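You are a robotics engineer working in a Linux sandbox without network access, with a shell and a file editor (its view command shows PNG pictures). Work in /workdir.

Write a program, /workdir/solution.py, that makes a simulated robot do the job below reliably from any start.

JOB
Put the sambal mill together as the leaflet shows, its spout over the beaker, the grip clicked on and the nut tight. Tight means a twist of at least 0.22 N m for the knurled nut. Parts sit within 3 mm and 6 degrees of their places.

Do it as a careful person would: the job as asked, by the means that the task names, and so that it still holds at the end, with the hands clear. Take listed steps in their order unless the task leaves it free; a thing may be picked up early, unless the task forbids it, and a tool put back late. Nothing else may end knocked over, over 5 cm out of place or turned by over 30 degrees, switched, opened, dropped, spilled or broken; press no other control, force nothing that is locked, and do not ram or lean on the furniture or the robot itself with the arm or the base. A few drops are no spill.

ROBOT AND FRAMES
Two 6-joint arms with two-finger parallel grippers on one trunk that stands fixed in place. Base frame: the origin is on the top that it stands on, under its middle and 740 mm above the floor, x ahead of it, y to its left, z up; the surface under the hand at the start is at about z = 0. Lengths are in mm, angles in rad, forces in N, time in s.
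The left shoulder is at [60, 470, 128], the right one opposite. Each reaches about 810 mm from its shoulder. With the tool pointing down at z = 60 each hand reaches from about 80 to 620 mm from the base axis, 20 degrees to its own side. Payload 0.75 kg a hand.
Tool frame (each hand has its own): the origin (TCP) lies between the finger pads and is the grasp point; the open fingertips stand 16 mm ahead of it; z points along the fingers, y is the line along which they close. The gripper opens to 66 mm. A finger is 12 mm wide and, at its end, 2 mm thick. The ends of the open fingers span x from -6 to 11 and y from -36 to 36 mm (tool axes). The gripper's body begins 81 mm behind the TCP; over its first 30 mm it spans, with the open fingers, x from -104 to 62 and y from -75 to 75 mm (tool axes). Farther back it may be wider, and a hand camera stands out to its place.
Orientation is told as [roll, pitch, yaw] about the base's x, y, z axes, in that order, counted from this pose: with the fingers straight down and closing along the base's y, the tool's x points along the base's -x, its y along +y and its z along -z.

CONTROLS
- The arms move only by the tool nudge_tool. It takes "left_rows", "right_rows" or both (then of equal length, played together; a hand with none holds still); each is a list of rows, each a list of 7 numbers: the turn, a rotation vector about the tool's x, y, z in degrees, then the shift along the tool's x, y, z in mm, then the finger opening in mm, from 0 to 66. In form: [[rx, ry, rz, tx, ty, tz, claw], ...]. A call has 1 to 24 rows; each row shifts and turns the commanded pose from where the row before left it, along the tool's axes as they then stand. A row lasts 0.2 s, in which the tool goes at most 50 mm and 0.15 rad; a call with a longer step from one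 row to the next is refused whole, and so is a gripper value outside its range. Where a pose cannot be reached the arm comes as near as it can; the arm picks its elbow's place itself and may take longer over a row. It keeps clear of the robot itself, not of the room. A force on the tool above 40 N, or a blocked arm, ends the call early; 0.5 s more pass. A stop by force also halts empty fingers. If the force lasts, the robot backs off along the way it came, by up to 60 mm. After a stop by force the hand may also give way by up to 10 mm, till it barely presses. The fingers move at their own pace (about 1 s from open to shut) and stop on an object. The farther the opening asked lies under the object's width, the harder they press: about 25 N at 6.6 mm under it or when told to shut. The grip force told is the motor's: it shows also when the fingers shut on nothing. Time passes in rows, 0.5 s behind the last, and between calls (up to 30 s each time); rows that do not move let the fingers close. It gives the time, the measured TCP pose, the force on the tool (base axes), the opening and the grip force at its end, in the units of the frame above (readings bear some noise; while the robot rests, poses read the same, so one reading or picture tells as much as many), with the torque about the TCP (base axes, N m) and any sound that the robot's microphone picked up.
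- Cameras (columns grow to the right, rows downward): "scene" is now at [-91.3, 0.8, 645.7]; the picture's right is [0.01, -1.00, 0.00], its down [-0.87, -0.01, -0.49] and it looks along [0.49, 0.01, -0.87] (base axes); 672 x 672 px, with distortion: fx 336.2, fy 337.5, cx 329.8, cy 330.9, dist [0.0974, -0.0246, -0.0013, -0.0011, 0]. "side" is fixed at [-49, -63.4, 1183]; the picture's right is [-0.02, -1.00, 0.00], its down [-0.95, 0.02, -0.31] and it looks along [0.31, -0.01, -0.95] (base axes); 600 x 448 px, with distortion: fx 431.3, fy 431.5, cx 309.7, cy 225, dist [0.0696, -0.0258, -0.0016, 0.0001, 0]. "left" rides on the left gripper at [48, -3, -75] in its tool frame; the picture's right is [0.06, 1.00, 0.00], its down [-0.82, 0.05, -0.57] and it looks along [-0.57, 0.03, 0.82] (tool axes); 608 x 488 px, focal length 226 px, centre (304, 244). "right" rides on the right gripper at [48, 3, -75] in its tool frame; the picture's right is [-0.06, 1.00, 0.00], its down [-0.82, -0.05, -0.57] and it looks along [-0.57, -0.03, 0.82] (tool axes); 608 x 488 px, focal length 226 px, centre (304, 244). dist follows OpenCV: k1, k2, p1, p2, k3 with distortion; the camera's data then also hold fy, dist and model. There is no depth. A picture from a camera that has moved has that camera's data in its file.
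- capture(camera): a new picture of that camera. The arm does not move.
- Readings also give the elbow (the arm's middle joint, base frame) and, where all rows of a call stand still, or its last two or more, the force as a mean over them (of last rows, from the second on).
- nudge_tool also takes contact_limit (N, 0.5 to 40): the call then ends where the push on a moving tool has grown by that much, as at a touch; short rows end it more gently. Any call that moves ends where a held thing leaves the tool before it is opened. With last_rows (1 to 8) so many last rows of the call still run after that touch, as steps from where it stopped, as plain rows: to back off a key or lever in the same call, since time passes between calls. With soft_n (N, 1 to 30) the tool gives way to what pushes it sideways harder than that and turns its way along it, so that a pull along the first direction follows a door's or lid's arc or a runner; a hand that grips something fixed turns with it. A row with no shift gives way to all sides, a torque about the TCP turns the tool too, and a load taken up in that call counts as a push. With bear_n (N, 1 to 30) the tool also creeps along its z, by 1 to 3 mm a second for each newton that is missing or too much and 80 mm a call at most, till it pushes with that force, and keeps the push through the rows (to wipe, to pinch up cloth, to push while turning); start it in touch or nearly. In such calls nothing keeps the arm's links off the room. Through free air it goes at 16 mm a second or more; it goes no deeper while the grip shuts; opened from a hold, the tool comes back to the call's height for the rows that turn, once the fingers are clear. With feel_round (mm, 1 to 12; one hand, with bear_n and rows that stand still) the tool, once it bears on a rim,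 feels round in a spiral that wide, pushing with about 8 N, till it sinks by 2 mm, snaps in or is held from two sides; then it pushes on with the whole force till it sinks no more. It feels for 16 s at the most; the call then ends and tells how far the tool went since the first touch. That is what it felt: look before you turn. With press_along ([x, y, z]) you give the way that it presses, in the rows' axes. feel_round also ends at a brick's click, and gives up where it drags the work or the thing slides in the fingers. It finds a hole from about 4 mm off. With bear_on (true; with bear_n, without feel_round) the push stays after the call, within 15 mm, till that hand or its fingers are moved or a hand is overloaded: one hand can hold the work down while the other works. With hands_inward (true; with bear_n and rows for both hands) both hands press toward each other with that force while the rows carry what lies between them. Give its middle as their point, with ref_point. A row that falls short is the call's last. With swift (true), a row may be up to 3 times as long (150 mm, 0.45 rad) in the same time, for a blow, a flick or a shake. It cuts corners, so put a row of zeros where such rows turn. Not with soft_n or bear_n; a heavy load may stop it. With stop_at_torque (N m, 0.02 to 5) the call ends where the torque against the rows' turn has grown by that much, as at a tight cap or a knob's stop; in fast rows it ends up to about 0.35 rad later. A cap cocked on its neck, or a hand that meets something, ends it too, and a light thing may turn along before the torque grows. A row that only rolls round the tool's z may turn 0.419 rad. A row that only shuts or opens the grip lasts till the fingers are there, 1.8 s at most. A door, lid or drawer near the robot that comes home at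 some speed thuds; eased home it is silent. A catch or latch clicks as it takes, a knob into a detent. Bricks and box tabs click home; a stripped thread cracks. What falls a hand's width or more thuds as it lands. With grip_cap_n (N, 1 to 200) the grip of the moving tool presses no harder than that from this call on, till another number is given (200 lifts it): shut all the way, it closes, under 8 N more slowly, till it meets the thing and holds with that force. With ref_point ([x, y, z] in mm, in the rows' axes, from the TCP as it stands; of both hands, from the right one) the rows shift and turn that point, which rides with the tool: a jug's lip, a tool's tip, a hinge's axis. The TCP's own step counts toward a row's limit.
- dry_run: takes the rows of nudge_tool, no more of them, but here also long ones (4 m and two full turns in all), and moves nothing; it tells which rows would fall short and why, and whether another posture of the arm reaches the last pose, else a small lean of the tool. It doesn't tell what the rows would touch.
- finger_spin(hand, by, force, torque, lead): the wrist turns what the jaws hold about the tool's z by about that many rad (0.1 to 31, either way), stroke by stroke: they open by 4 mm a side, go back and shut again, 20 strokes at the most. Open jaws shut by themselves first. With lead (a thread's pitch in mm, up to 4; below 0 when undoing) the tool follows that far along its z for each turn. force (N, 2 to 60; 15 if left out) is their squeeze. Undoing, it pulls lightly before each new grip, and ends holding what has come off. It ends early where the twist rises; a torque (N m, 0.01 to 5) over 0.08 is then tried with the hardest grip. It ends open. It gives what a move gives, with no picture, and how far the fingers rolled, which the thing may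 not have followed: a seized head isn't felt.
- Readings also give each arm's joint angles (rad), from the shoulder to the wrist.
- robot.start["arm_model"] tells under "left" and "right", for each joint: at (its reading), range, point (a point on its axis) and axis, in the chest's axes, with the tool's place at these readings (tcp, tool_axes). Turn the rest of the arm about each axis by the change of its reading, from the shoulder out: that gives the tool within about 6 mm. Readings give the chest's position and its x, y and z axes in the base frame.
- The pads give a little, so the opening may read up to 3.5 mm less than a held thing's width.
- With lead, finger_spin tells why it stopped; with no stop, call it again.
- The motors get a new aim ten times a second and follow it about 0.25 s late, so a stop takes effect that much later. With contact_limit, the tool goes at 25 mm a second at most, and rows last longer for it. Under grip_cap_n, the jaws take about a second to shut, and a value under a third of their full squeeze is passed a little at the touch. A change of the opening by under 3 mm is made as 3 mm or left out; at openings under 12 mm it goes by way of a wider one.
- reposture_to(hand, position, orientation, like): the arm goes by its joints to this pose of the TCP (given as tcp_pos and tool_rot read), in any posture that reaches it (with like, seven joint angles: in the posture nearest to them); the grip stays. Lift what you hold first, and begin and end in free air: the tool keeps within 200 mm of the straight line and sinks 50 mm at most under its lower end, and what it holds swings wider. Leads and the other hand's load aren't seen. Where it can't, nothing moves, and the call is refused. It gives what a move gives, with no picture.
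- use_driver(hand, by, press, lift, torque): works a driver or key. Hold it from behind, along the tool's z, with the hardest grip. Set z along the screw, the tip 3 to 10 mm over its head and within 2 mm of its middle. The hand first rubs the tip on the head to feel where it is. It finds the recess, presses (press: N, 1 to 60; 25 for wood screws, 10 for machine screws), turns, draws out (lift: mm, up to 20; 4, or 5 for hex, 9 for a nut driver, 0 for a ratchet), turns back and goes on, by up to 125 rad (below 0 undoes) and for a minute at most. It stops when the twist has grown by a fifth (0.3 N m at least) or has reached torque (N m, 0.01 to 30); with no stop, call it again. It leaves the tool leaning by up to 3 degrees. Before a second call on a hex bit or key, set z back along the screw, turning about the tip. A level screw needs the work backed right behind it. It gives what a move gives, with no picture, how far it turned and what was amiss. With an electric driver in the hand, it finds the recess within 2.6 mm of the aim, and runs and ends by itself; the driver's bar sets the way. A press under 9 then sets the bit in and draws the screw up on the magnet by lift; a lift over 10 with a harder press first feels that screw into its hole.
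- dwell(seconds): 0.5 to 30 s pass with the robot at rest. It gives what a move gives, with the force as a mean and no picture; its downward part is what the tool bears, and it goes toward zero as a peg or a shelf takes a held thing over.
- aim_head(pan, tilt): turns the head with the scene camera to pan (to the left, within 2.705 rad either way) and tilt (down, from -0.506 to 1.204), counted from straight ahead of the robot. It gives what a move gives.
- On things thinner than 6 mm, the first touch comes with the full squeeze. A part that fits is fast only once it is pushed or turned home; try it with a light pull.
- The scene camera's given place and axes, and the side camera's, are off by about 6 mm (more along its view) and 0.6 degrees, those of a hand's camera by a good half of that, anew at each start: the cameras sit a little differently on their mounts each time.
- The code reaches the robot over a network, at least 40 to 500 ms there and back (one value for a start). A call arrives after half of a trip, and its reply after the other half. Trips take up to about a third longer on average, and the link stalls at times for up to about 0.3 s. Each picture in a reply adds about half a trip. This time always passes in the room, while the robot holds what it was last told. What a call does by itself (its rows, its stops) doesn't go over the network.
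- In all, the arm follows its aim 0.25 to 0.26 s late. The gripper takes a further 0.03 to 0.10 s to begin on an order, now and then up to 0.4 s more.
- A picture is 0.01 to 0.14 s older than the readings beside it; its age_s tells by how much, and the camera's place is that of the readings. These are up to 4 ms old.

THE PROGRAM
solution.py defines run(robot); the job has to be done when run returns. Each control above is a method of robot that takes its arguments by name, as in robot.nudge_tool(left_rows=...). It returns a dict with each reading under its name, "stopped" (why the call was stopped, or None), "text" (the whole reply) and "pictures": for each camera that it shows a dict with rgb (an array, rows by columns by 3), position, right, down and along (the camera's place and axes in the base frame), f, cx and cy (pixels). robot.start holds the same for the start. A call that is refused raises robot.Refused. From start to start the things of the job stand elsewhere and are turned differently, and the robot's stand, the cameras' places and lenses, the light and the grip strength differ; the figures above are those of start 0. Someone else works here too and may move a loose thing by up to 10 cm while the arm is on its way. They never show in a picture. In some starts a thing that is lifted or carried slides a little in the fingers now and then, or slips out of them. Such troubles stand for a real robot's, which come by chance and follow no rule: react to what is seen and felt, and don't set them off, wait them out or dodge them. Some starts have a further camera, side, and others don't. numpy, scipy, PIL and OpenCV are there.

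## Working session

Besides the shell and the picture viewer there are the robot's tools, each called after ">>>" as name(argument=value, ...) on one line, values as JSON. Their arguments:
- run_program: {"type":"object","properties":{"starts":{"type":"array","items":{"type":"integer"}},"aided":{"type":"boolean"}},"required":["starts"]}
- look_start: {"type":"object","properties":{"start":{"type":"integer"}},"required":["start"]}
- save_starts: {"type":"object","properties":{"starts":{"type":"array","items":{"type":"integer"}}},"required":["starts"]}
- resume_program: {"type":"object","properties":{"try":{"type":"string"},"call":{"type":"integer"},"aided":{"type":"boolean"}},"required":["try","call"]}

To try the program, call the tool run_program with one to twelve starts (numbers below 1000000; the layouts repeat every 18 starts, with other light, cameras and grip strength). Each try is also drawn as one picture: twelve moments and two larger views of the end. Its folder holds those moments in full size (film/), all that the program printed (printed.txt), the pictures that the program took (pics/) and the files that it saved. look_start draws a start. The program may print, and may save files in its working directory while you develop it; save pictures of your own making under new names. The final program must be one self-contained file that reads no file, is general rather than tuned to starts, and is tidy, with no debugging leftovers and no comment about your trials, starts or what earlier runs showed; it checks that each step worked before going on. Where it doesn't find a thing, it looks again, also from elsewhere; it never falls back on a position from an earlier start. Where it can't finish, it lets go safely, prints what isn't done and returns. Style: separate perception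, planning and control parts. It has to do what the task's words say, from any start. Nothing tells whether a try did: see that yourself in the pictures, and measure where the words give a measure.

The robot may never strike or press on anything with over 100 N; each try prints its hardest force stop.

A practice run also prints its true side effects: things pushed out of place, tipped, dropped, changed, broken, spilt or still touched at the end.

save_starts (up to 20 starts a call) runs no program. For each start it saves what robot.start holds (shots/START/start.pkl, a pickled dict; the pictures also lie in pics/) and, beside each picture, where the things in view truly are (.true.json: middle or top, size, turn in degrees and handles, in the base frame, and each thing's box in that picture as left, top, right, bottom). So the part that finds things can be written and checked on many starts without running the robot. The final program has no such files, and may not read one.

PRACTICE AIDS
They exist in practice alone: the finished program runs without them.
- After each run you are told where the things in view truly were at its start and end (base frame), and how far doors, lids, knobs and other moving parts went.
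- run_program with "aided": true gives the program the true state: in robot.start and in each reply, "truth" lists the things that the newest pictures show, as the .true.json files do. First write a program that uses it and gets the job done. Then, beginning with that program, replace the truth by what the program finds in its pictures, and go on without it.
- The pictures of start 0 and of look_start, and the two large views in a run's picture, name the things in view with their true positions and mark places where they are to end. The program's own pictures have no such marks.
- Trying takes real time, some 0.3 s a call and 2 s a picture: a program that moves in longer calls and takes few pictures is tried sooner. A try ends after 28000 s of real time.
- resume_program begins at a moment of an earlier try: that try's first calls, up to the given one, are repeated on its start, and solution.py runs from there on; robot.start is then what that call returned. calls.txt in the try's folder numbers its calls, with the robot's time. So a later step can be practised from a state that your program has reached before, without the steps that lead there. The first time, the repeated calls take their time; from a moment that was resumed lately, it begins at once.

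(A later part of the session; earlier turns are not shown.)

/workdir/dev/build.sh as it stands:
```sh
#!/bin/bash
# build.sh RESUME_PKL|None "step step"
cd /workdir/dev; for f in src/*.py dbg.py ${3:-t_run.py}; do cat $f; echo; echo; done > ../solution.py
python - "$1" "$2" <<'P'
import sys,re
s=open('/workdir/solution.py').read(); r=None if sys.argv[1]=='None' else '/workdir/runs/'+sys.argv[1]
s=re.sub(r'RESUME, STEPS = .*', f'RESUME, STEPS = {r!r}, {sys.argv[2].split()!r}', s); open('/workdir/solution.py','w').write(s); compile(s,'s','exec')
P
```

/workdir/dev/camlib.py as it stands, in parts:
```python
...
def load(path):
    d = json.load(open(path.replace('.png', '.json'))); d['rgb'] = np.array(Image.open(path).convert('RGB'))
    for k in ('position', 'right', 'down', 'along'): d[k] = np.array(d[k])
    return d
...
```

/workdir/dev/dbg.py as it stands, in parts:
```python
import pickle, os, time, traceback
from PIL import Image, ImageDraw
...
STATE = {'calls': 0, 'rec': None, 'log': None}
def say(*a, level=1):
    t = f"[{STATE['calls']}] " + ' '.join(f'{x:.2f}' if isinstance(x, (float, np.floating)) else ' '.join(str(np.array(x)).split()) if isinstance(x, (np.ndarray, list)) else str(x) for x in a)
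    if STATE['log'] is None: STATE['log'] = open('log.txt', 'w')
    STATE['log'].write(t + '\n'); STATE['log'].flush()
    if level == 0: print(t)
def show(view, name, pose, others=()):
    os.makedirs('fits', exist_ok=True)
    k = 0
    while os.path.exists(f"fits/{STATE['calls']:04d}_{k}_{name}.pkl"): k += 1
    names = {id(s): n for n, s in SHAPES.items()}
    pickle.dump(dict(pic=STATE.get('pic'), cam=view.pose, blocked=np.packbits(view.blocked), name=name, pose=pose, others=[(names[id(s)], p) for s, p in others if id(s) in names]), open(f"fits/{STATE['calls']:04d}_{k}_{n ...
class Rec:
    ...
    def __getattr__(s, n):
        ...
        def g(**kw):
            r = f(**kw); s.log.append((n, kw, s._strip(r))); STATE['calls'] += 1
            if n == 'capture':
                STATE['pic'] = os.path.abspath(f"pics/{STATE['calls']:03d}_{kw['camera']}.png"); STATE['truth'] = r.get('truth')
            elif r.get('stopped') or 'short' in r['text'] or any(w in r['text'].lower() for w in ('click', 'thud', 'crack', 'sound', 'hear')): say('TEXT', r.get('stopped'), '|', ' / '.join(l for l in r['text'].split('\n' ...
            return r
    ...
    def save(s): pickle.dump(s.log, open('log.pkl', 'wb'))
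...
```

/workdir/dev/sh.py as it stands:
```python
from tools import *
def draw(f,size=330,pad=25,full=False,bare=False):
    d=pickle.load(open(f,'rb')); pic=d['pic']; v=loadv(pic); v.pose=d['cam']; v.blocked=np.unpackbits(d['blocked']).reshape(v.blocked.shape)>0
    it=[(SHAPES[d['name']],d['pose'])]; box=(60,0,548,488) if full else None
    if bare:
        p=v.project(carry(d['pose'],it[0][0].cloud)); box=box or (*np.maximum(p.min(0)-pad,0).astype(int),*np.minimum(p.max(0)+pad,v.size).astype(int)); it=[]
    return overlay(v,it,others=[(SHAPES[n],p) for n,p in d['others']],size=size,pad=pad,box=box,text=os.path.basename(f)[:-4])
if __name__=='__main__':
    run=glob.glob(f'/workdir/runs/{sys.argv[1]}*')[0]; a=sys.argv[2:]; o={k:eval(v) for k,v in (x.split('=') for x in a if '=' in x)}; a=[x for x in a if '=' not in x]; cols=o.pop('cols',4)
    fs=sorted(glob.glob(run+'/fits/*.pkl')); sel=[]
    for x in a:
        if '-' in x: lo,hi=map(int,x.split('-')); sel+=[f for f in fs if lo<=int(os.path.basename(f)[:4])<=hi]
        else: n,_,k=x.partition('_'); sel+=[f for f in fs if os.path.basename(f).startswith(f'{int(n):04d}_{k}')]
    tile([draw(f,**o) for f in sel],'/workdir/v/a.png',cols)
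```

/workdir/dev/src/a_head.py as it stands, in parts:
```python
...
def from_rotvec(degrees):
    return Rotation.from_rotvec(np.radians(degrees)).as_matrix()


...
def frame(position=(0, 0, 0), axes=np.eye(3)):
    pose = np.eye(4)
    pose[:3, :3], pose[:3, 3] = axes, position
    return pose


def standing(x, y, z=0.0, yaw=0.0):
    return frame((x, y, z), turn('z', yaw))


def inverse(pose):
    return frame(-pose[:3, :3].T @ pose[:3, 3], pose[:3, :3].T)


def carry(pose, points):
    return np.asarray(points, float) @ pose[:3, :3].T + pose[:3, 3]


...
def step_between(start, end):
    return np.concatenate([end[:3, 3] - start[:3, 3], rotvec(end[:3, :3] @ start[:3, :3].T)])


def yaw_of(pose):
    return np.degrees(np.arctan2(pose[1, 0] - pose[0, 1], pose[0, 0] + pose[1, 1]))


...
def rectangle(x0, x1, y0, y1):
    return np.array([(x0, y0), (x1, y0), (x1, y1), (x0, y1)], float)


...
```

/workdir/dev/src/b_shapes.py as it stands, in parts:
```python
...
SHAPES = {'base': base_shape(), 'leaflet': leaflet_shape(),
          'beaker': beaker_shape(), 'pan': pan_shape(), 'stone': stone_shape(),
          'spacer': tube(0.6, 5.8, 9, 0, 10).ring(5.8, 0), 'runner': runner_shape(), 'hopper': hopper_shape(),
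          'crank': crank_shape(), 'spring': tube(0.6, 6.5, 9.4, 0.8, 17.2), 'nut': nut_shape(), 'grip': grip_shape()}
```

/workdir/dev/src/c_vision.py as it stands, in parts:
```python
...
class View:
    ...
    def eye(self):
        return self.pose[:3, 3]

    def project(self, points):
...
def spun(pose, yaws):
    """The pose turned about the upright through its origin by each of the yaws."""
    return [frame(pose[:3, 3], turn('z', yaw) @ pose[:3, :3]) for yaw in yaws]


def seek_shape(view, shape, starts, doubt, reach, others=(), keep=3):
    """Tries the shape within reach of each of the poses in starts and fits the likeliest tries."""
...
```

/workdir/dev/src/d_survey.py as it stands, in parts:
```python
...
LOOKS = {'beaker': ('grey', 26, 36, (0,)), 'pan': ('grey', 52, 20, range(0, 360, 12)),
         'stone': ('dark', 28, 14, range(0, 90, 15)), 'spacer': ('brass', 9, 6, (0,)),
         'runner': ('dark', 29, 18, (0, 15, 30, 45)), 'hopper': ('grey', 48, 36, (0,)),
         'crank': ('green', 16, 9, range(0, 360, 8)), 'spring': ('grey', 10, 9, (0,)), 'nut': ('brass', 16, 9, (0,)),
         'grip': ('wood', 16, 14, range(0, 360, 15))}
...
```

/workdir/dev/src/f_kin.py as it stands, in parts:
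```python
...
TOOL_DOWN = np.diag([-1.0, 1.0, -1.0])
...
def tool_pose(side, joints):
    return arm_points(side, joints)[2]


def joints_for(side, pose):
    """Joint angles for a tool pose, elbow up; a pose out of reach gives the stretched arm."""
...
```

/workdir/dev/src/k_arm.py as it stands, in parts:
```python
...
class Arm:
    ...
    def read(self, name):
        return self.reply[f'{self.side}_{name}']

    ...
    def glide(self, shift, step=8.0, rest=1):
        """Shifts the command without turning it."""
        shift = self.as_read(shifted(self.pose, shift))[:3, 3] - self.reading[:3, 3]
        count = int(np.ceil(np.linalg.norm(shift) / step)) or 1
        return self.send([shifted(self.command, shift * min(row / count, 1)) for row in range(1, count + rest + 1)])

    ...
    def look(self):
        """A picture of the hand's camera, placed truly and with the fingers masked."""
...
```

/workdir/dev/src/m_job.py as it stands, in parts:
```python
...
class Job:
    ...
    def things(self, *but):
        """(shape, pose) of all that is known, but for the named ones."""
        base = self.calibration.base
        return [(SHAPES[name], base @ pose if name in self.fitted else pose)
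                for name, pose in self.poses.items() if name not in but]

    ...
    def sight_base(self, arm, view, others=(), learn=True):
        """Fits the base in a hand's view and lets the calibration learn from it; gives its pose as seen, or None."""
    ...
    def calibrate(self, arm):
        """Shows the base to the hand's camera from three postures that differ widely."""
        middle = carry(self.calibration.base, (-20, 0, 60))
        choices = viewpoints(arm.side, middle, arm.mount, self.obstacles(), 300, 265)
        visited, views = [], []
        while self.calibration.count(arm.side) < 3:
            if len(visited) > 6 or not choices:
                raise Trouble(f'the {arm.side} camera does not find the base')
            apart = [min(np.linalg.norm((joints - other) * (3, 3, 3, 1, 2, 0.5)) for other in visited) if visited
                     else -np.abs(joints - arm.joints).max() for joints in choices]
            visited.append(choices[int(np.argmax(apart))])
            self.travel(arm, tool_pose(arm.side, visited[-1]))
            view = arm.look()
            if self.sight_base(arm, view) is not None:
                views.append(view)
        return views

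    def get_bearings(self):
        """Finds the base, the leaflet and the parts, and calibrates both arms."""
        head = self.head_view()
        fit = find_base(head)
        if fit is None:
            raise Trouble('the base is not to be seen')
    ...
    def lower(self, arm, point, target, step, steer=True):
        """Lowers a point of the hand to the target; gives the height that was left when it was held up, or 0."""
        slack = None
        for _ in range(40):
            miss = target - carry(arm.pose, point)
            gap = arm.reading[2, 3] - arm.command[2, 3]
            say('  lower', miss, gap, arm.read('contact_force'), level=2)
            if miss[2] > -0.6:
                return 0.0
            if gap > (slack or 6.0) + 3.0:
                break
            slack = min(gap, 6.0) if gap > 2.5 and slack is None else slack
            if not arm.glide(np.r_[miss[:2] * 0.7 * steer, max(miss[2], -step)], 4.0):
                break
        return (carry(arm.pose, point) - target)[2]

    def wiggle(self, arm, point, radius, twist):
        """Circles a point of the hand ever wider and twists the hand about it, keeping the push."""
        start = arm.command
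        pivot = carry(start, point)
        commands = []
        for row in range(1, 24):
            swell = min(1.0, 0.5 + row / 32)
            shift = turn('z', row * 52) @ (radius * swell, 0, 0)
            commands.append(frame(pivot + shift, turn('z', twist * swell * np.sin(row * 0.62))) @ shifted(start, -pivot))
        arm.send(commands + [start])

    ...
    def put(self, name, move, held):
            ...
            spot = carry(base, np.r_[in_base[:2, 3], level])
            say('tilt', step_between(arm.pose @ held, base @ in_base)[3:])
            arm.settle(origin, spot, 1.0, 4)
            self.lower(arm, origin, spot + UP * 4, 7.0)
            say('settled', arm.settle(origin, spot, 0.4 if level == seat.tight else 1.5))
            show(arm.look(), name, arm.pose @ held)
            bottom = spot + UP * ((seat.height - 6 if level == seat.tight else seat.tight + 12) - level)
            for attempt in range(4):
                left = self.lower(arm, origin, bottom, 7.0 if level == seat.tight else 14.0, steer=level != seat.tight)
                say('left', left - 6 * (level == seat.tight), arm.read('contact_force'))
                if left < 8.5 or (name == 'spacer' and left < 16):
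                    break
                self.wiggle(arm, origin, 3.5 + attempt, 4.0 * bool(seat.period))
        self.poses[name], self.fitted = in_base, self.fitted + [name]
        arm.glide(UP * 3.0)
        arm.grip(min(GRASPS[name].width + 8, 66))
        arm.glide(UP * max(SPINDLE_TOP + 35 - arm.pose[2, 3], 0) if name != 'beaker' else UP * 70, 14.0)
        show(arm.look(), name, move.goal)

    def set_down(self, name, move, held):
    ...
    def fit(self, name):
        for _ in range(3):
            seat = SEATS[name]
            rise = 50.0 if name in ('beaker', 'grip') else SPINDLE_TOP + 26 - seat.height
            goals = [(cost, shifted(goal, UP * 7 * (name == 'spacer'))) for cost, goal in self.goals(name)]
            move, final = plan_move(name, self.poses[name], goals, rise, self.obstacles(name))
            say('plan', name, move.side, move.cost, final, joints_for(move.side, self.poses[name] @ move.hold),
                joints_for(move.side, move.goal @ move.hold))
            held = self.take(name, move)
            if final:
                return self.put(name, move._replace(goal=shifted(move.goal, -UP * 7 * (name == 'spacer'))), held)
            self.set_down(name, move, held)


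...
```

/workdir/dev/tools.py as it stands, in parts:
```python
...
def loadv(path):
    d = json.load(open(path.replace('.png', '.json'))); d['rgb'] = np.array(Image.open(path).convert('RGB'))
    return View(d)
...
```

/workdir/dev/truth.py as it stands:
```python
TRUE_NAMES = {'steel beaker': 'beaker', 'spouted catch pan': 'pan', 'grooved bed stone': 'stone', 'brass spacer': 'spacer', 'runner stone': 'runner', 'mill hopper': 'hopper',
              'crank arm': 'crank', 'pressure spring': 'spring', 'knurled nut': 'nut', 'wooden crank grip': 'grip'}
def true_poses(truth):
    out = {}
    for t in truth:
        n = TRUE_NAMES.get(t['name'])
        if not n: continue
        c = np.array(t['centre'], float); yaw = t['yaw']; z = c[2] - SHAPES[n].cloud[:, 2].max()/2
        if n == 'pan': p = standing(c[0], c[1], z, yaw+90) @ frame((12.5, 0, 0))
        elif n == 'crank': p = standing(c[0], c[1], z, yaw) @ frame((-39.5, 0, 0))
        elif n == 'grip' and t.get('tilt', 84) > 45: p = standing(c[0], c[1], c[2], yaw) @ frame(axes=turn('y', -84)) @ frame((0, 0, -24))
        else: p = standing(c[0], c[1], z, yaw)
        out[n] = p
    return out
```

View /workdir/v/a.png

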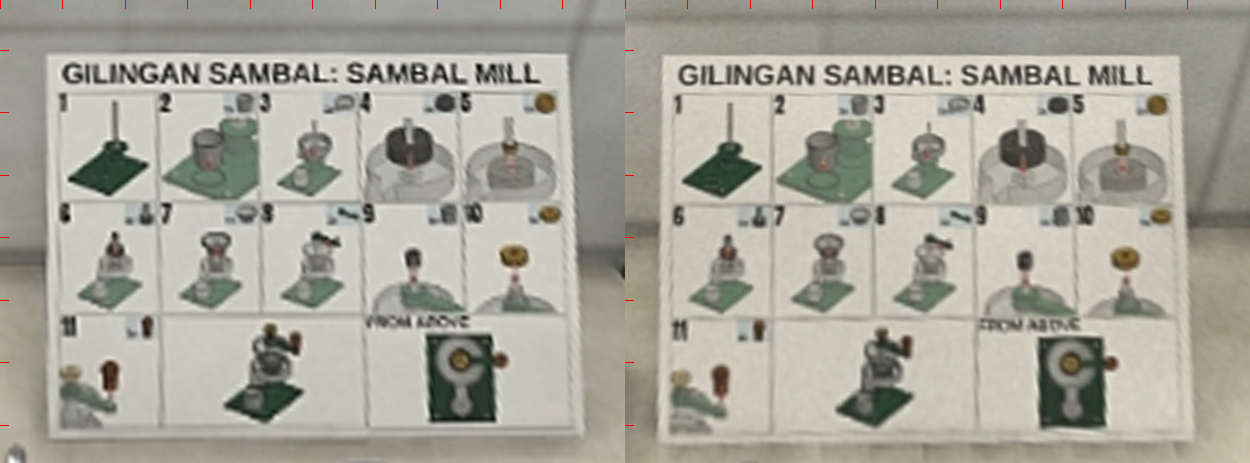

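```bash
cd /workdir/dev; python - <<'EOF'
import pickle,glob,os,re
s=open('dbg.py').read()
s=s.replace("""pickle.dump(dict(pic=STATE.get('pic'), cam""","""pickle.dump(dict(pic=STATE.get('pic'), truth=STATE.get('truth'), cam""")
s=s.replace("""STATE['pic'] = os.path.abspath(f"pics/{STATE['calls']:03d}_{kw['camera']}.png");""","""STATE['pic'] = os.path.abspath(max(glob.glob(f"pics/*_{kw['camera']}.png"), key=lambda f: int(f[5:].split('_')[0]), default=''));""").replace("import pickle, os,","import pickle, glob, os,")
open('dbg.py','w').write(s)
log=pickle.load(open('../runs/014_start0/log.pkl','rb')); caps=[i for i,l in enumerate(log) if l[0]=='capture']
for f in glob.glob('../runs/014_start0/fits/*.pkl'):
    d=pickle.load(open(f,'rb')); n=int(os.path.basename(d['pic'])[:3]); d['pic']=d['pic'].replace('%03d_'%n,'%03d_'%(n+caps.index(n)+1)); pickle.dump(d,open(f,'wb'))
EOF
python sh.py 014 24-175 size=250 cols=6; grep -n 'lower' ../runs/014_start0/log.txt | sed -n '28,62p'
```

```text
63:[93]   lower [ -0.2 -1.04 -65.77] -7.48 [ 5.6 -10.5 0.4]
64:[94]   lower [ -0.7 -0.76 -55.53] -3.99 [ 2.6 -6.1 -0.5]
65:[95]   lower [ -0.34 -1.36 -44.97] -0.80 [ 1.9 -4.1 1.3]
66:[96]   lower [ -0.8 -0.79 -35.51] 3.49 [1. 0. 2.1]
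67:[97]   lower [ -0.94 -1. -21.44] 3.36 [ 1.1 -1.2 1.8]
68:[98]   lower [-1.09 -0.52 -7.12] 3.04 [ 1.9 -0.8 2.9]
69:[99]   lower [-0.74 -0.48 -0.4 ] 3.44 [ 1.3 -1. 2.6]
74:[104]   lower [ 0.52 1.52 -2.39] -1.98 [ 0.3 -2.9 -0.7]
75:[105]   lower [ 0.44 2.03 -1.59] -0.59 [ 0.7 -4.9 -0.1]
76:[106]   lower [0.26 1.04 0.62] -1.21 [ 2.3 -4.1 0. ]
78:[115]   lower [ 0.85 0.45 -25.64] -1.47 [-1.2 1.8 -1.6]
79:[116]   lower [ -0.34 3.52 -24.28] 3.77 [ 2.1 -1.1 4.8]
80:[117]   lower [ -1.48 4.91 -23.05] 9.05 [-0.5 0.3 7.8]
82:[118]   lower [ -2.38 2.69 -19.49] 5.85 [-0.7 1.5 5.7]
83:[119]   lower [ -3.11 4.04 -18.08] 10.94 [-0.4 0.4 10.6]
85:[120]   lower [ -3.1 3.83 -17.49] 10.34 [-2. 2.1 8. ]
87:[121]   lower [ -3. 3.68 -17.11] 10.04 [-2.9 3.8 9. ]
93:[133]   lower [ -0.64 0.18 -24.3 ] 0.26 [ 3.7 -2.4 -0.9]
94:[134]   lower [ -1.79 2.12 -15.56] 3.51 [ 2. -0.6 3.5]
95:[135]   lower [-0.48 1.16 -3.93] 3.86 [ 1.2 -0.3 3.7]
96:[136]   lower [ 0.43 0.11 -0.22] 4.07 [ 0.8 -0.4 4. ]
103:[144]   lower [-0.46 0.64 -7.99] -8.06 [ 9.9 -10.3 3.1]
104:[145]   lower [-0.02 -0. 0.17] -9.22 [ 8.8 -8.5 2.7]
106:[146]   lower [ -0.41 0.08 -122.32] -9.21 [ 8.8 -8.5 2.7]
107:[147]   lower [ 0.45 -0.42 -109.8 ] -7.75 [ 8.7 -9. 2.2]
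108:[148]   lower [ 1.15 -0.55 -97.3 ] -6.29 [ 7.3 -8.4 1. ]
109:[149]   lower [ 0.97 -0.15 -87.07] -2.54 [ 4. -3.9 2.5]
110:[150]   lower [ 1.16 0.23 -78.08] 2.41 [ 1.7 -2.6 3.1]
111:[151]   lower [ 1.05 0.2 -64.94] 3.26 [ 1. -1.5 2.2]
112:[152]   lower [ 0.43 1.28 -50.8 ] 3.11 [ 0.4 -0.6 1.9]
113:[153]   lower [ 1.25 0.76 -36.25] 2.56 [ 0.1 -1.2 2.5]
114:[154]   lower [ 0.24 1.25 -23.8 ] 4.11 [ 0.3 -1.2 2.8]
115:[155]   lower [-0.43 0.14 -9.46] 3.75 [ 0.4 -0.3 1.4]
116:[156]   lower [-0.6 0.26 0.1 ] 3.64 [ 0.3 -0.8 3. ]
121:[157]   lower [ 0.08 -0.58 -7.34] 3.64 [ 0.3 -0.8 3. ]Traceback (most recent call last):
  File "/workdir/dev/sh.py", line 14, in <module>
    tile([draw(f,**o) for f in sel],'/workdir/v/a.png',cols)
          ~~~~^^^^^^^
  File "/workdir/dev/sh.py", line 3, in draw
    d=pickle.load(open(f,'rb')); pic=d['pic']; v=loadv(pic); v.pose=d['cam']; v.blocked=np.unpackbits(d['blocked']).reshape(v.blocked.shape)>0
                                                 ~~~~~^^^^^
  File "/workdir/dev/tools.py", line 8, in loadv
    d = json.load(open(path.replace('.png', '.json'))); d['rgb'] = np.array(Image.open(path).convert('RGB'))
                  ~~~~^^^^^^^^^^^^^^^^^^^^^^^^^^^^^^^
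FileNotFoundError: [Errno 2] No such file or directory: '/workdir/runs/014_start0/pics/032_left.json'
```

View /workdir/v/a.png

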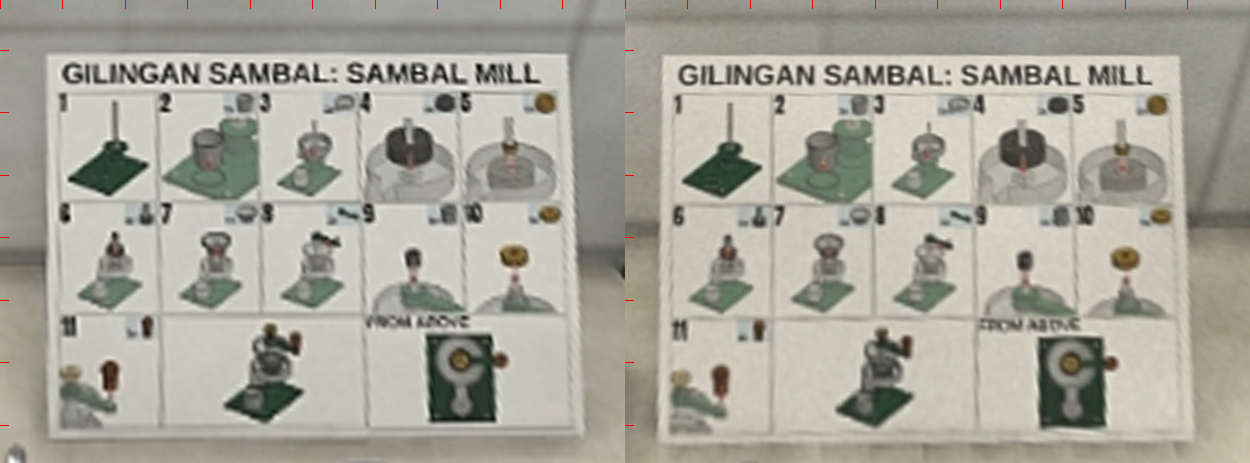

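```bash
cd /workdir/dev; ls ../runs/014_start0/pics | grep png | tr '\n' ' '; sed -n '1,8p;80,84p' ../runs/014_start0/calls.txt; python - <<'EOF'
from tools import *
log=pickle.load(open('../runs/014_start0/log.pkl','rb'))
def rd(r,s='left'): return frame(r[s+'_tcp_pos'],Rotation.from_euler('xyz',r[s+'_tool_rot']).as_matrix()@TOOL_DOWN)
cmd=rd(log[0][2])
for i,(n,kw,r) in enumerate(log):
    if n!='nudge_tool' or 'left_rows' not in kw: continue
    for row in kw['left_rows']: cmd=cmd@frame(row[3:6],from_rotvec(row[:3]))
    if i in (78,79,80,82,85,88,90,92,93,94,95,96,97,140,141,142,144,146,148,149,150,151): q=joints_for('left',rd(r)); print(i,rd(r)[:3,3].round(),q.round(),joints_for('left',cmd)-q,r['left_contact_force'],r['left_torque'])
EOF
```

```text
000_left.png 000_right.png 000_scene.png 000_side.png 004_scene.png 007_left.png 010_left.png 015_left.png 019_right.png 023_right.png 028_right.png 035_left.png 037_left.png 052_left.png 056_left.png 066_left.png 069_left.png 074_left.png 080_left.png 084_left.png 086_left.png 098_left.png 103_left.png 112_left.png 124_left.png 141_left.png 154_left.png 158_left.png 161_left.png 168_left.png 173_left.png 176_left.png 188_left.png 194_left.png 205_left.png 1 3.3 s nudge_tool
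2 6.1 s nudge_tool
3 6.4 s capture
4 15.7 s nudge_tool
5 15.9 s capture
6 22.2 s nudge_tool
7 22.4 s capture
8 29.4 s nudge_tool
80 167.2 s nudge_tool
81 167.4 s capture
82 168.8 s nudge_tool
83 169.9 s nudge_tool
84 171.0 s nudge_tool
78 [348.  90. 257.] [-58.  22.  55.  12.  98.  93.] [-0.29 -0.93 -0.29  0.61  0.19  0.42] [8.9, -13.3, 5.1] [0.05, 0.17, 0.1]
79 [336.  78. 258.] [-62.  18.  62.  18.  91. 122.] [ 0.33 -0.36 -0.96  0.05  0.3   0.14] [-0.3, -1.5, -3.8] [0.0, -0.11, 0.01]
80 [337.  79. 254.] [-62.  17.  64.  17.  89. 122.] [ 0.11 -0.42 -0.85  0.36  0.43  0.38] [3.6, -4.8, -1.2] [-0.03, 0.01, -0.02]
82 [336.  80. 253.] [-62.  17.  64.  17.  89. 122.] [-0.21 -0.91 -0.17  0.46  0.08 -0.09] [8.1, -12.8, 3.2] [0.16, 0.06, -0.08]
85 [333.  81. 256.] [-62.  17.  65.  17.  89. 121.] [ 0.16  0.14 -1.23  0.32  0.29  0.49] [-4.8, 6.4, -7.9] [-0.02, 0.0, 0.0]
88 [334.  81. 239.] [-62.  16.  68.  17.  86. 121.] [ 0.39 -0.88 -0.31  0.27  0.11  0.07] [6.1, -13.3, 3.2] [0.2, 0.04, 0.04]
90 [334.  81. 225.] [-62.  16.  71.  17.  83. 120.] [ 0.37 -0.77 -0.47  0.34  0.18 -0.06] [6.9, -13.1, 2.7] [0.21, 0.12, -0.04]
92 [335.  81. 199.] [-62.  16.  76.  17.  78. 119.] [ 0.32 -0.82  0.    0.42 -0.01 -0.17] [5.6, -10.3, 1.2] [0.22, 0.12, -0.06]
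93 [334.  83. 185.] [-62.  16.  79.  18.  76. 118.] [ 0.27 -0.69 -0.25  0.39  0.08 -0.03] [5.6, -10.5, 0.4] [0.2, 0.11, -0.05]
94 [334.  82. 174.] [-62.  16.  81.  18.  74. 117.] [ 0.2  -0.39 -0.07  0.36 -0.03 -0.13] [2.6, -6.1, -0.5] [0.1, 0.04, 0.05]
95 [334.  83. 163.] [-62.  16.  83.  18.  71. 116.] [ 0.08  0.09 -0.18  0.44 -0.02 -0.4 ] [1.9, -4.1, 1.3] [0.22, 0.11, -0.06]
96 [334.  83. 154.] [-62.  16.  85.  18.  69. 115.] [-0.02  0.46  0.06  0.49 -0.27 -0.6 ] [1.0, 0.0, 2.1] [0.23, 0.1, -0.06]
97 [334.  83. 140.] [-62.  17.  87.  19.  67. 114.] [-0.13  0.56 -0.11  0.51 -0.17 -0.55] [1.1, -1.2, 1.8] [0.21, 0.11, -0.08]
140 [344.  38. 266.] [ -44.   15.   72.  -35.   72. -116.] [-0.21 -0.1  -0.27 -0.14 -0.15 -0.07] [-2.9, 3.9, -3.3] [0.03, -0.16, -0.1]
141 [341.  35. 261.] [ -45.   15.   73.  -36.   71. -115.] [-0.1  -0.33  0.02  0.43 -0.44 -0.48] [3.2, -1.9, 0.5] [0.01, 0.09, -0.16]
142 [344.  36. 258.] [ -45.   15.   73.  -35.   71. -115.] [-0.03 -0.52 -0.18 -0.06  0.01 -0.09] [5.8, -5.2, 1.9] [0.18, 0.02, 0.02]
144 [343.  36. 255.] [ -45.   15.   74.  -35.   71. -115.] [-0.08 -0.99  0.13 -0.03 -0.13 -0.  ] [9.9, -10.3, 3.1] [0.17, 0.05, -0.03]
148 [342.  38. 222.] [ -45.   15.   80.  -37.   65. -111.] [-0.08 -0.65 -0.07  0.02 -0.14 -0.08] [7.3, -8.4, 1.0] [0.13, 0.04, -0.06]
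149 [342.  38. 212.] [ -45.   15.   83.  -38.   63. -109.] [ 0.02 -0.2  -0.09 -0.09 -0.02 -0.02] [4.0, -3.9, 2.5] [0.18, 0.07, -0.04]
150 [341.  38. 203.] [ -45.   15.   84.  -39.   61. -107.] [ 0.07  0.28 -0.   -0.   -0.08  0.  ] [1.7, -2.6, 3.1] [0.21, 0.05, -0.06]
151 [341.  38. 189.] [ -45.   15.   86.  -40.   59. -105.] [ 0.14  0.41 -0.02 -0.04 -0.13 -0.08] [1.0, -1.5, 2.2] [0.17, 0.07, -0.05]
```

```bash
cd /workdir/dev; python - <<'EOF'
import pickle,glob,os,re
log=pickle.load(open('../runs/014_start0/log.pkl','rb')); caps=[i for i,l in enumerate(log) if l[0]=='capture']
pics=sorted(glob.glob('/workdir/runs/014_start0/pics/*.png'))[4:]
for f in glob.glob('../runs/014_start0/fits/*.pkl'):
    d=pickle.load(open(f,'rb')); n=int(os.path.basename(f)[:4]); d['pic']=pics[caps.index(n)]; pickle.dump(d,open(f,'wb'))
EOF
python sh.py 014 24-175 size=250 cols=6 && echo ok
```

```text
ok
```

View /workdir/v/a.png

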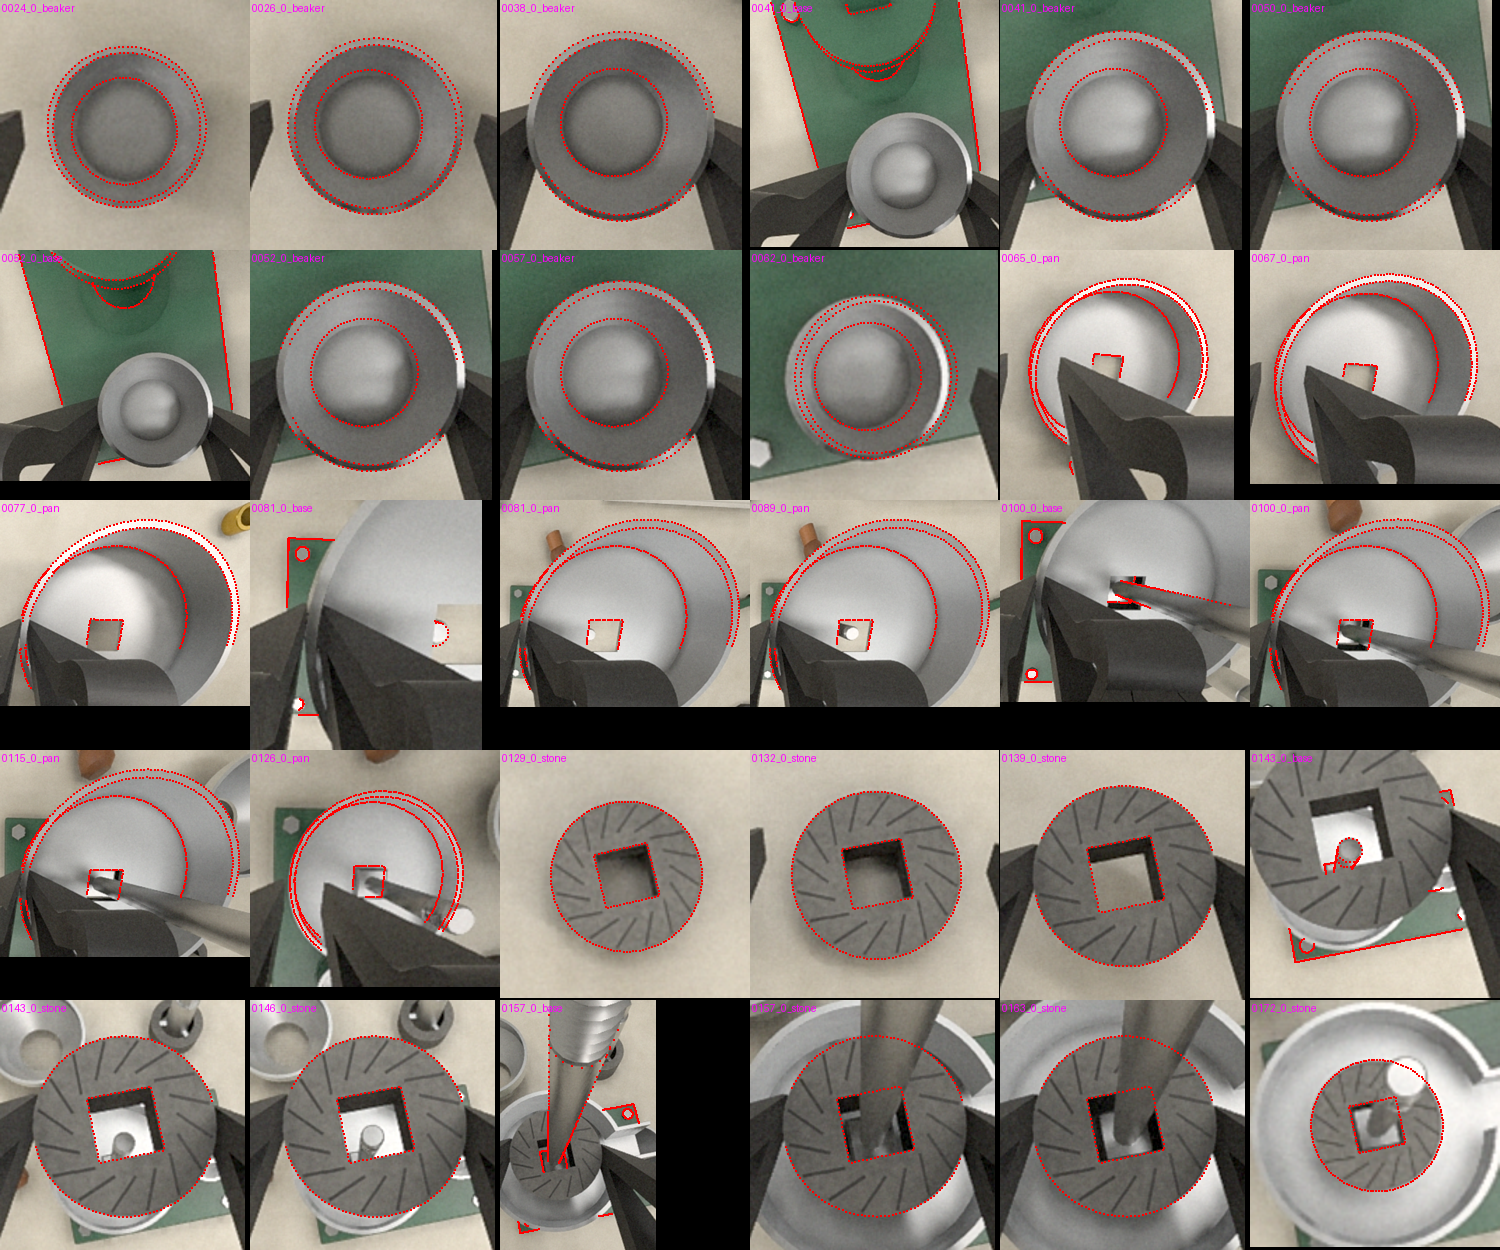

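```bash
cd /workdir/dev; cat > fr2.py <<'EOF'
from tools import *
def rd(r,s): return frame(r[s+'_tcp_pos'],Rotation.from_euler('xyz',r[s+'_tool_rot']).as_matrix()@TOOL_DOWN)
def jac(s,q):
    p=tool_pose(s,q); return np.array([step_between(p,tool_pose(s,q+0.01*e))*100 for e in np.eye(6)]).T
def series(run,s):
    log=pickle.load(open(glob.glob(f'/workdir/runs/{run}*')[0]+'/log.pkl','rb')); cmd=rd(log[0][2],s); out=[]; last=joints_for(s,cmd)
    for i,(n,kw,r) in enumerate(log):
        if n!='nudge_tool' or s+'_rows' not in kw: continue
        for row in kw[s+'_rows']: cmd=cmd@frame(row[3:6],from_rotvec(row[:3]))
        if r['stopped']: cmd=rd(r,s)
        q=joints_for(s,rd(r,s)); J=jac(s,q)
        tau=-(J[:3].T@r[s+'_contact_force']*180/np.pi/1000+J[3:].T@r[s+'_torque'])
        out.append(np.r_[i,q,joints_for(s,cmd)-q,tau,q-last]); last=q
    return np.array(out)
if __name__=='__main__':
  for run,s in (('014','left'),('008','left'),('008','right'),('006','right'),('006','left')):
    D=series(run,s)
    if len(D)<10: continue
    print(run,s,len(D))
    for j in range(6):
        lag,tau,dq=D[:,7+j],D[:,13+j],D[:,19+j]; k=np.polyfit(tau,lag,1); e=lag-np.polyval(k,tau)
        print(j,'deg/Nm %.2f off %.2f res %.2f'%(k[0],k[1],e.std()),'tau up',np.percentile(tau[dq>.5],[15,50,85]) if (dq>.5).any() else '','down',np.percentile(tau[dq<-.5],[15,50,85]) if (dq<-.5).any() else '')
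  D=series('014','left')
  for r in D:
    if r[0] in (56,57,58,97,98,99,114,116,117,118,119,120,121,122,156,162,164,165,166,167,168): print(int(r[0]),r[7:13],r[13:19],r[19:25])
EOF
python fr2.py
```

```text
014 left 133
0 deg/Nm 0.25 off 0.03 res 0.27 tau up [-0.33  0.04  0.37] down [-0.32  0.3   0.58]
1 deg/Nm 0.20 off 0.01 res 0.40 tau up [-0.84  0.85  1.36] down [-2.54 -1.54 -0.07]
2 deg/Nm 0.15 off -0.16 res 0.34 tau up [-0.72  1.22  2.47] down [-3.29 -1.77  0.4 ]
3 deg/Nm -0.12 off 0.30 res 0.46 tau up [-0.43 -0.17  0.2 ] down [-0.05  0.25  0.36]
4 deg/Nm 0.04 off -0.07 res 0.29 tau up [-0.91 -0.    1.46] down [-0.27  0.14  1.44]
5 deg/Nm 2.45 off -0.20 res 0.40 tau up [0.01 0.04 0.1 ] down [-0.13 -0.06  0.01]
008 left 71
0 deg/Nm 0.27 off -0.16 res 0.16 tau up [0.11 0.33 0.39] down [-0.24  0.43  0.58]
1 deg/Nm 0.26 off 0.15 res 0.33 tau up [0.73 1.35 1.38] down [0.01 0.18 0.35]
2 deg/Nm 0.15 off -0.45 res 0.20 tau up [0.63 1.73 2.77] down [2.03 2.46 2.89]
3 deg/Nm 0.38 off 0.38 res 0.22 tau up [-0.1   0.02  0.2 ] down [-0.11 -0.06  0.04]
4 deg/Nm 0.01 off 0.16 res 0.20 tau up [-0.72  0.06  0.88] down [0.36 1.29 1.72]
5 deg/Nm 1.47 off -0.26 res 0.28 tau up [-0.03 -0.    0.12] down [-0.04 -0.02  0.03]
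006 right 52
0 deg/Nm 0.47 off -0.06 res 0.27 tau up [0.25 0.27 0.69] down [-0.55 -0.16 -0.03]
1 deg/Nm 0.04 off 0.20 res 0.42 tau up [-0.82 -0.57  0.83] down [-0.8  -0.65 -0.36]
2 deg/Nm 0.22 off -0.38 res 0.24 tau up [0.56 1.42 1.68] down [-2.78 -2.5  -1.24]
3 deg/Nm -0.21 off 0.29 res 0.84 tau up [-0.16  0.03  0.17] down [-0.1   0.02  0.11]
4 deg/Nm -0.00 off 0.11 res 0.26 tau up [-1.62 -1.24  0.23] down [-1.88 -0.55  0.82]
5 deg/Nm 5.20 off -0.16 res 0.77 tau up [0.02 0.06 0.07] down [-0.12 -0.08  0.03]
006 left 25
0 deg/Nm 0.37 off -0.11 res 0.29 tau up [0.09 0.31 0.46] down [-0.83 -0.32 -0.11]
1 deg/Nm -0.11 off 0.36 res 0.40 tau up [-0.86 -0.53  0.69] down [-1.05 -0.15  0.6 ]
2 deg/Nm 0.28 off -0.36 res 0.28 tau up [1.58 1.88 2.71] down [-3.1  -2.63 -0.99]
3 deg/Nm -0.75 off 0.36 res 0.49 tau up [-0.19 -0.11  0.16] down [-0.13 -0.05  0.19]
4 deg/Nm -0.15 off 0.16 res 0.30 tau up [-1.98 -1.38 -0.46] down [0.07 0.85 1.42]
5 deg/Nm 5.47 off -0.38 res 0.51 tau up [0.03 0.07 0.1 ] down [-0.09 -0.06 -0.03]
56 [ 0.07  0.31  0.28  0.13 -0.26 -0.21] [-0.4   0.9   0.06 -0.09 -0.44  0.03] [ 0.06 -0.04  0.11 -0.02 -0.25  0.14]
58 [ 0.13  0.53  0.56  0.09 -0.55 -0.48] [ 0.65  1.86  1.32 -0.17  0.16 -0.06] [-0.06  0.49  0.12  0.56 -0.67 -0.5 ]
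97 [-0.13  0.56 -0.11  0.51 -0.17 -0.55] [-0.02  0.59  0.76 -0.22  0.15 -0.15] [ 0.01  0.53  1.97  0.32 -2.37 -1.01]
98 [-0.19  0.56 -0.2   0.4  -0.   -0.54] [-0.51  1.14  1.14 -0.38  0.14 -0.07] [-0.07  0.75  1.73  0.49 -2.37 -1.  ]
99 [-0.26  0.6  -0.19  0.42 -0.03 -0.64] [-0.2   1.02  1.03 -0.29  0.15 -0.09] [-0.05  0.34  0.83  0.2  -1.08 -0.47]
114 [ 0.08  0.22 -0.53  0.41 -0.02 -0.27] [-0.05 -0.87 -1.18  0.19 -0.52  0.  ] [-0.01  0.02 -0.01  0.   -0.01 -0.01]
116 [ 0.08  0.44  0.1   0.38 -0.15 -0.47] [-0.46  2.16  1.92 -0.51  0.34 -0.1 ] [-0.    0.2   0.13  0.23 -0.98 -0.26]
117 [ 0.09  0.83  0.46  0.28 -0.3  -0.42] [ 0.18  3.6   2.25 -0.29  0.06 -0.08] [-0.02  0.05  0.37  0.32 -0.94 -0.5 ]
118 [ 0.16  0.6   0.15 -0.24 -0.4   0.64] [-0.29  2.81  1.48 -0.31 -0.1   0.17] [-0.07  0.24  0.31  0.53  0.1  -1.07]
119 [ 0.06  1.07  0.39 -0.08 -0.38  0.15] [ 0.02  5.2   3.39 -0.44  0.35  0.1 ] [ 0.09 -0.01  0.46  0.07 -1.11  0.02]
120 [ 0.11  1.06  0.27 -0.2  -0.31  0.46] [ 0.11  3.98  1.99 -0.24 -0.1   0.16] [-0.05  0.01  0.12  0.12 -0.07 -0.3 ]
121 [ 0.22  1.02  0.24 -0.42 -0.39  0.79] [ 0.01  4.44  1.78 -0.26 -0.41  0.16] [-0.11  0.04  0.03  0.22  0.08 -0.33]
122 [ 0.29  1.12 -0.05 -0.74 -0.2   1.18] [-0.66  3.8   0.97 -0.36 -0.78  0.17] [-0.07 -0.11  0.29  0.31 -0.18 -0.38]
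156 [ 0.32  0.14  0.45 -0.11 -0.29  0.04] [0.15 1.4  1.14 0.32 0.07 0.01] [ 0.04  0.75  0.82 -0.88 -1.02  1.52]
162 [ 0.29  0.25 -0.72  0.3   0.07 -0.45] [ 1.4  -0.98 -3.37 -0.58 -1.83 -0.03] [ 0.01  0.14 -0.2   0.04  0.05 -0.05]
164 [ 0.36  0.45  0.06  0.25 -0.69  0.29] [ 0.74  1.88 -0.57  0.14 -1.38  0.14] [-0.07  0.35 -0.18 -0.62 -0.04  0.34]
165 [ 0.36  0.93  0.51  0.29 -1.29  0.11] [ 0.51  5.29  1.28  0.63 -1.78  0.08] [ 0.02  0.09  0.12 -0.75 -0.18  1.27]
166 [ 0.75  0.17 -0.37  0.25  0.08  0.3 ] [ 2.09 -1.37 -3.   -0.15 -1.54  0.15] [-0.4   0.76  0.88  0.04 -1.37 -0.19]
167 [ 0.67  0.4   0.17 -0.12 -0.66  0.53] [ 1.27  1.11 -1.08  0.07 -1.44  0.11] [ 0.09  0.19 -0.15 -0.13  0.19  0.56]
168 [ 0.61  0.68  0.41  0.07 -0.99  0.44] [ 0.34  3.49  1.56  0.68 -0.68  0.19] [ 0.07  0.1   0.09 -0.66 -0.14  0.78]
```

```bash
cd /workdir/dev; python - <<'EOF'
p='src/m_job.py'; s=open(p).read()
a=s.index("        slack = None\n"); b=s.index("    def wiggle")
s=s[:a]+'''        free, lost = 3.5, 0.0
        miss = target - carry(arm.pose, point)
        while miss[2] < -0.6:
            asked, before = min(-miss[2] + lost / 4, step), miss[2]
            ran = arm.glide(np.r_[miss[:2] * 0.7 * steer, -asked], 4.0)
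            miss, push = target - carry(arm.pose, point), arm.read('contact_force')[2]
            say('  lower', miss, asked, arm.read('contact_force'), level=2)
            if miss[2] - before > 0.7 * asked:
                free, lost = min(push, 5.0) if asked > 3 else free, 0.0
            else:
                lost += asked - (miss[2] - before)
            if not ran or lost > 14 or (lost > 2 and push > max(free, 2.0) + 3.5):
                return max(-miss[2], 0.0)
        return 0.0

'''+s[b:]
s=s.replace("7.0 if level == seat.tight else 14.0, steer=level != seat.tight)","5.0 if level == seat.tight else 14.0, steer=level != seat.tight)")
s=s.replace("""        show(arm.look(), name, move.goal)
""","""        view = arm.look()
        base = self.sight_base(arm, view, learn=False)
        base = self.calibration.base if base is None else base
        fit = seek_shape(view, SHAPES[name], spun(base @ in_base, LOOKS[name][3] if name == 'runner' else (0,)),
                         (2, 2, 4, 1, 1, 5), 3, self.things(name, 'leaflet'))
        say('placed', name, fit.score, step_between(in_base, inverse(base) @ fit.pose), np.sqrt(np.diag(fit.covariance)))
        show(view, name, fit.pose)
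        if name in ('runner', 'crank'):
            self.poses[name] = standing(*in_base[:3, 3], yaw_of(inverse(base) @ fit.pose))
""")
open(p,'w').write(s)
EOF
./build.sh 014_start0/ck_stone.pkl "spacer runner hopper crank spring"
```

```text
(no output)
```

>>> resume_program(try="014_start0", call=172, aided=true)

```text
start 0: the program ran to its end; ended at 314 s after 0 calls; force stops 0; side effects: none; picture: runs/015_start0/film.png
truly, at the start (base frame, mm): steel beaker middle [452.0, 362.0, 23.0], turned 81.0 degrees; spouted catch pan middle [360.0, 222.0, 14.0], turned 98.0 degrees; grooved bed stone middle [136.0, 192.0, 11.0], turned 44.0 degrees; brass spacer middle [237.0, 312.0, 5.0], turned 137.0 degrees; runner stone middle [242.0, -116.0, 40.0], turned -6.0 degrees; mill hopper middle [394.0, -116.0, 23.0], turned 91.0 degrees; crank arm middle [367.0, -318.0, 18.0], turned -66.0 degrees; pressure spring middle [522.0, 126.0, 9.0], turned -74.0 degrees; knurled nut middle [182.0, -227.0, 8.0], turned -113.0 degrees; wooden crank grip middle [456.0, 21.0, 14.0], turned 23.0 degrees; leaflet middle [625.0, -262.0, 133.0], turned -91.0 degrees
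truly, at the end (base frame, mm): steel beaker middle [249.0, 31.0, 33.0], turned 37.0 degrees; spouted catch pan middle [328.0, 30.0, 84.0], turned -90.0 degrees; grooved bed stone middle [341.0, 30.0, 85.0], turned 90.0 degrees; brass spacer middle [237.0, 312.0, 5.0], turned 137.0 degrees; runner stone middle [242.0, -116.0, 40.0], turned -6.0 degrees; mill hopper middle [394.0, -116.0, 23.0], turned 91.0 degrees; crank arm middle [367.0, -318.0, 18.0], turned -66.0 degrees; pressure spring middle [522.0, 126.0, 9.0], turned -74.0 degrees; knurled nut middle [182.0, -227.0, 8.0], turned -113.0 degrees; wooden crank grip middle [456.0, 21.0, 14.0], turned 23.0 degrees; leaflet middle [625.0, -262.0, 133.0], turned -91.0 degrees; tomato middle [586.0, 335.0, 25.0], turned -10.0 degrees
[172] Traceback (most recent call last):
  File "solution.py", line 1551, in run
    job.fit(n); checkpoint(job, n)
    ~~~~~~~^^^
  File "solution.py", line 1488, in fit
    move, final = plan_move(name, self.poses[name], goals, rise, self.obstacles(name))
                  ~~~~~~~~~^^^^^^^^^^^^^^^^^^^^^^^^^^^^^^^^^^^^^^^^^^^^^^^^^^^^^^^^^^^
  File "solution.py", line 1088, in plan_move
    raise Trouble(f'neither arm can get at the {name}')
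<run_path>.Trouble: neither arm can get at the spacer
```

```bash
cd /workdir/dev; python - <<'EOF'
from tools import *
d=pickle.load(open('../runs/014_start0/ck_stone.pkl','rb')); c=d['job']['clutter']; c=c[c[:,2]==10]
v=loadv('../runs/014_start0/pics/004_scene.png'); im=Image.fromarray(v.rgb); dr=ImageDraw.Draw(im)
for u,w in v.project(c): dr.rectangle((u-1,w-1,u+1,w+1),fill=(255,0,255))
im.crop((0,120,672,600)).save('../v/a.png')
EOF
sed -i 's/UP \* 7 \* (name/UP * 9 * (name/g' src/m_job.py; ./build.sh 014_start0/ck_stone.pkl "spacer runner hopper crank spring"
```

```text
(no output)
```

View /workdir/v/a.png

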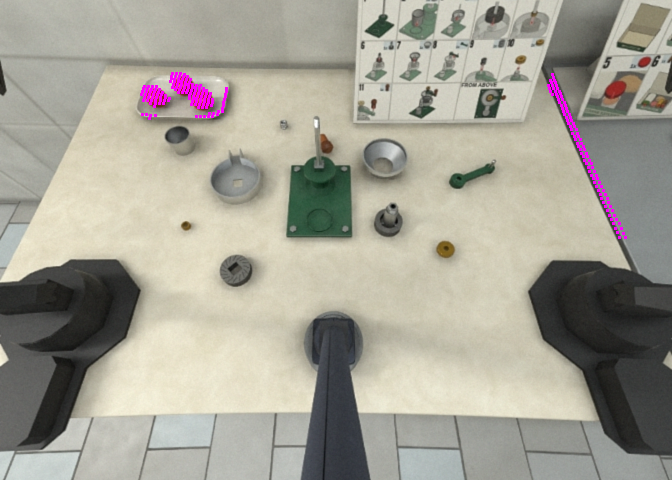

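>>> resume_program(try="014_start0", call=172, aided=true)

```text
start 0: the program ran to its end; ended at 668 s after 209 calls; force stops 0; side effects: none; picture: runs/016_start0/film.png
truly, at the start (base frame, mm): steel beaker middle [452.0, 362.0, 23.0], turned 81.0 degrees; spouted catch pan middle [360.0, 222.0, 14.0], turned 98.0 degrees; grooved bed stone middle [136.0, 192.0, 11.0], turned 44.0 degrees; brass spacer middle [237.0, 312.0, 5.0], turned 137.0 degrees; runner stone middle [242.0, -116.0, 40.0], turned -6.0 degrees; mill hopper middle [394.0, -116.0, 23.0], turned 91.0 degrees; crank arm middle [367.0, -318.0, 18.0], turned -66.0 degrees; pressure spring middle [522.0, 126.0, 9.0], turned -74.0 degrees; knurled nut middle [182.0, -227.0, 8.0], turned -113.0 degrees; wooden crank grip middle [456.0, 21.0, 14.0], turned 23.0 degrees; leaflet middle [625.0, -262.0, 133.0], turned -91.0 degrees
truly, at the end (base frame, mm): steel beaker middle [249.0, 31.0, 33.0], turned 37.0 degrees; spouted catch pan middle [328.0, 30.0, 84.0], turned -89.0 degrees; grooved bed stone middle [341.0, 30.0, 85.0], turned 90.0 degrees; brass spacer middle [379.0, 31.0, 79.0], turned 171.0 degrees; runner stone middle [341.0, 31.0, 136.0], turned 18.0 degrees; mill hopper middle [343.0, 25.0, 138.0], turned 127.0 degrees; crank arm middle [360.0, -4.0, 185.0], turned -61.0 degrees; pressure spring middle [522.0, 126.0, 9.0], turned -74.0 degrees; knurled nut middle [182.0, -227.0, 8.0], turned -113.0 degrees; wooden crank grip middle [456.0, 21.0, 14.0], turned 23.0 degrees; tomato middle [586.0, 335.0, 25.0], turned -10.0 degrees; enamel plate middle [611.0, 390.0, 8.0], turned -90.0 degrees; tomato middle [636.0, 390.0, 25.0], turned -50.0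 degrees; tomato middle [591.0, 450.0, 24.0], turned -90.0 degrees; leaflet middle [625.0, -262.0, 133.0], turned -91.0 degrees
[216] CHECKPOINT spacer 216
[274] CHECKPOINT runner 274
[330] CHECKPOINT hopper 330
[378] CHECKPOINT crank 378
[381] Traceback (most recent call last):
  File "solution.py", line 1551, in run
    job.fit(n); checkpoint(job, n)
    ~~~~~~~^^^
  File "solution.py", line 1491, in fit
    held = self.take(name, move)
  File "solution.py", line 1358, in take
    raise Trouble(f'the {name} is not where it was')
<run_path>.Trouble: the spring is not where it was
```

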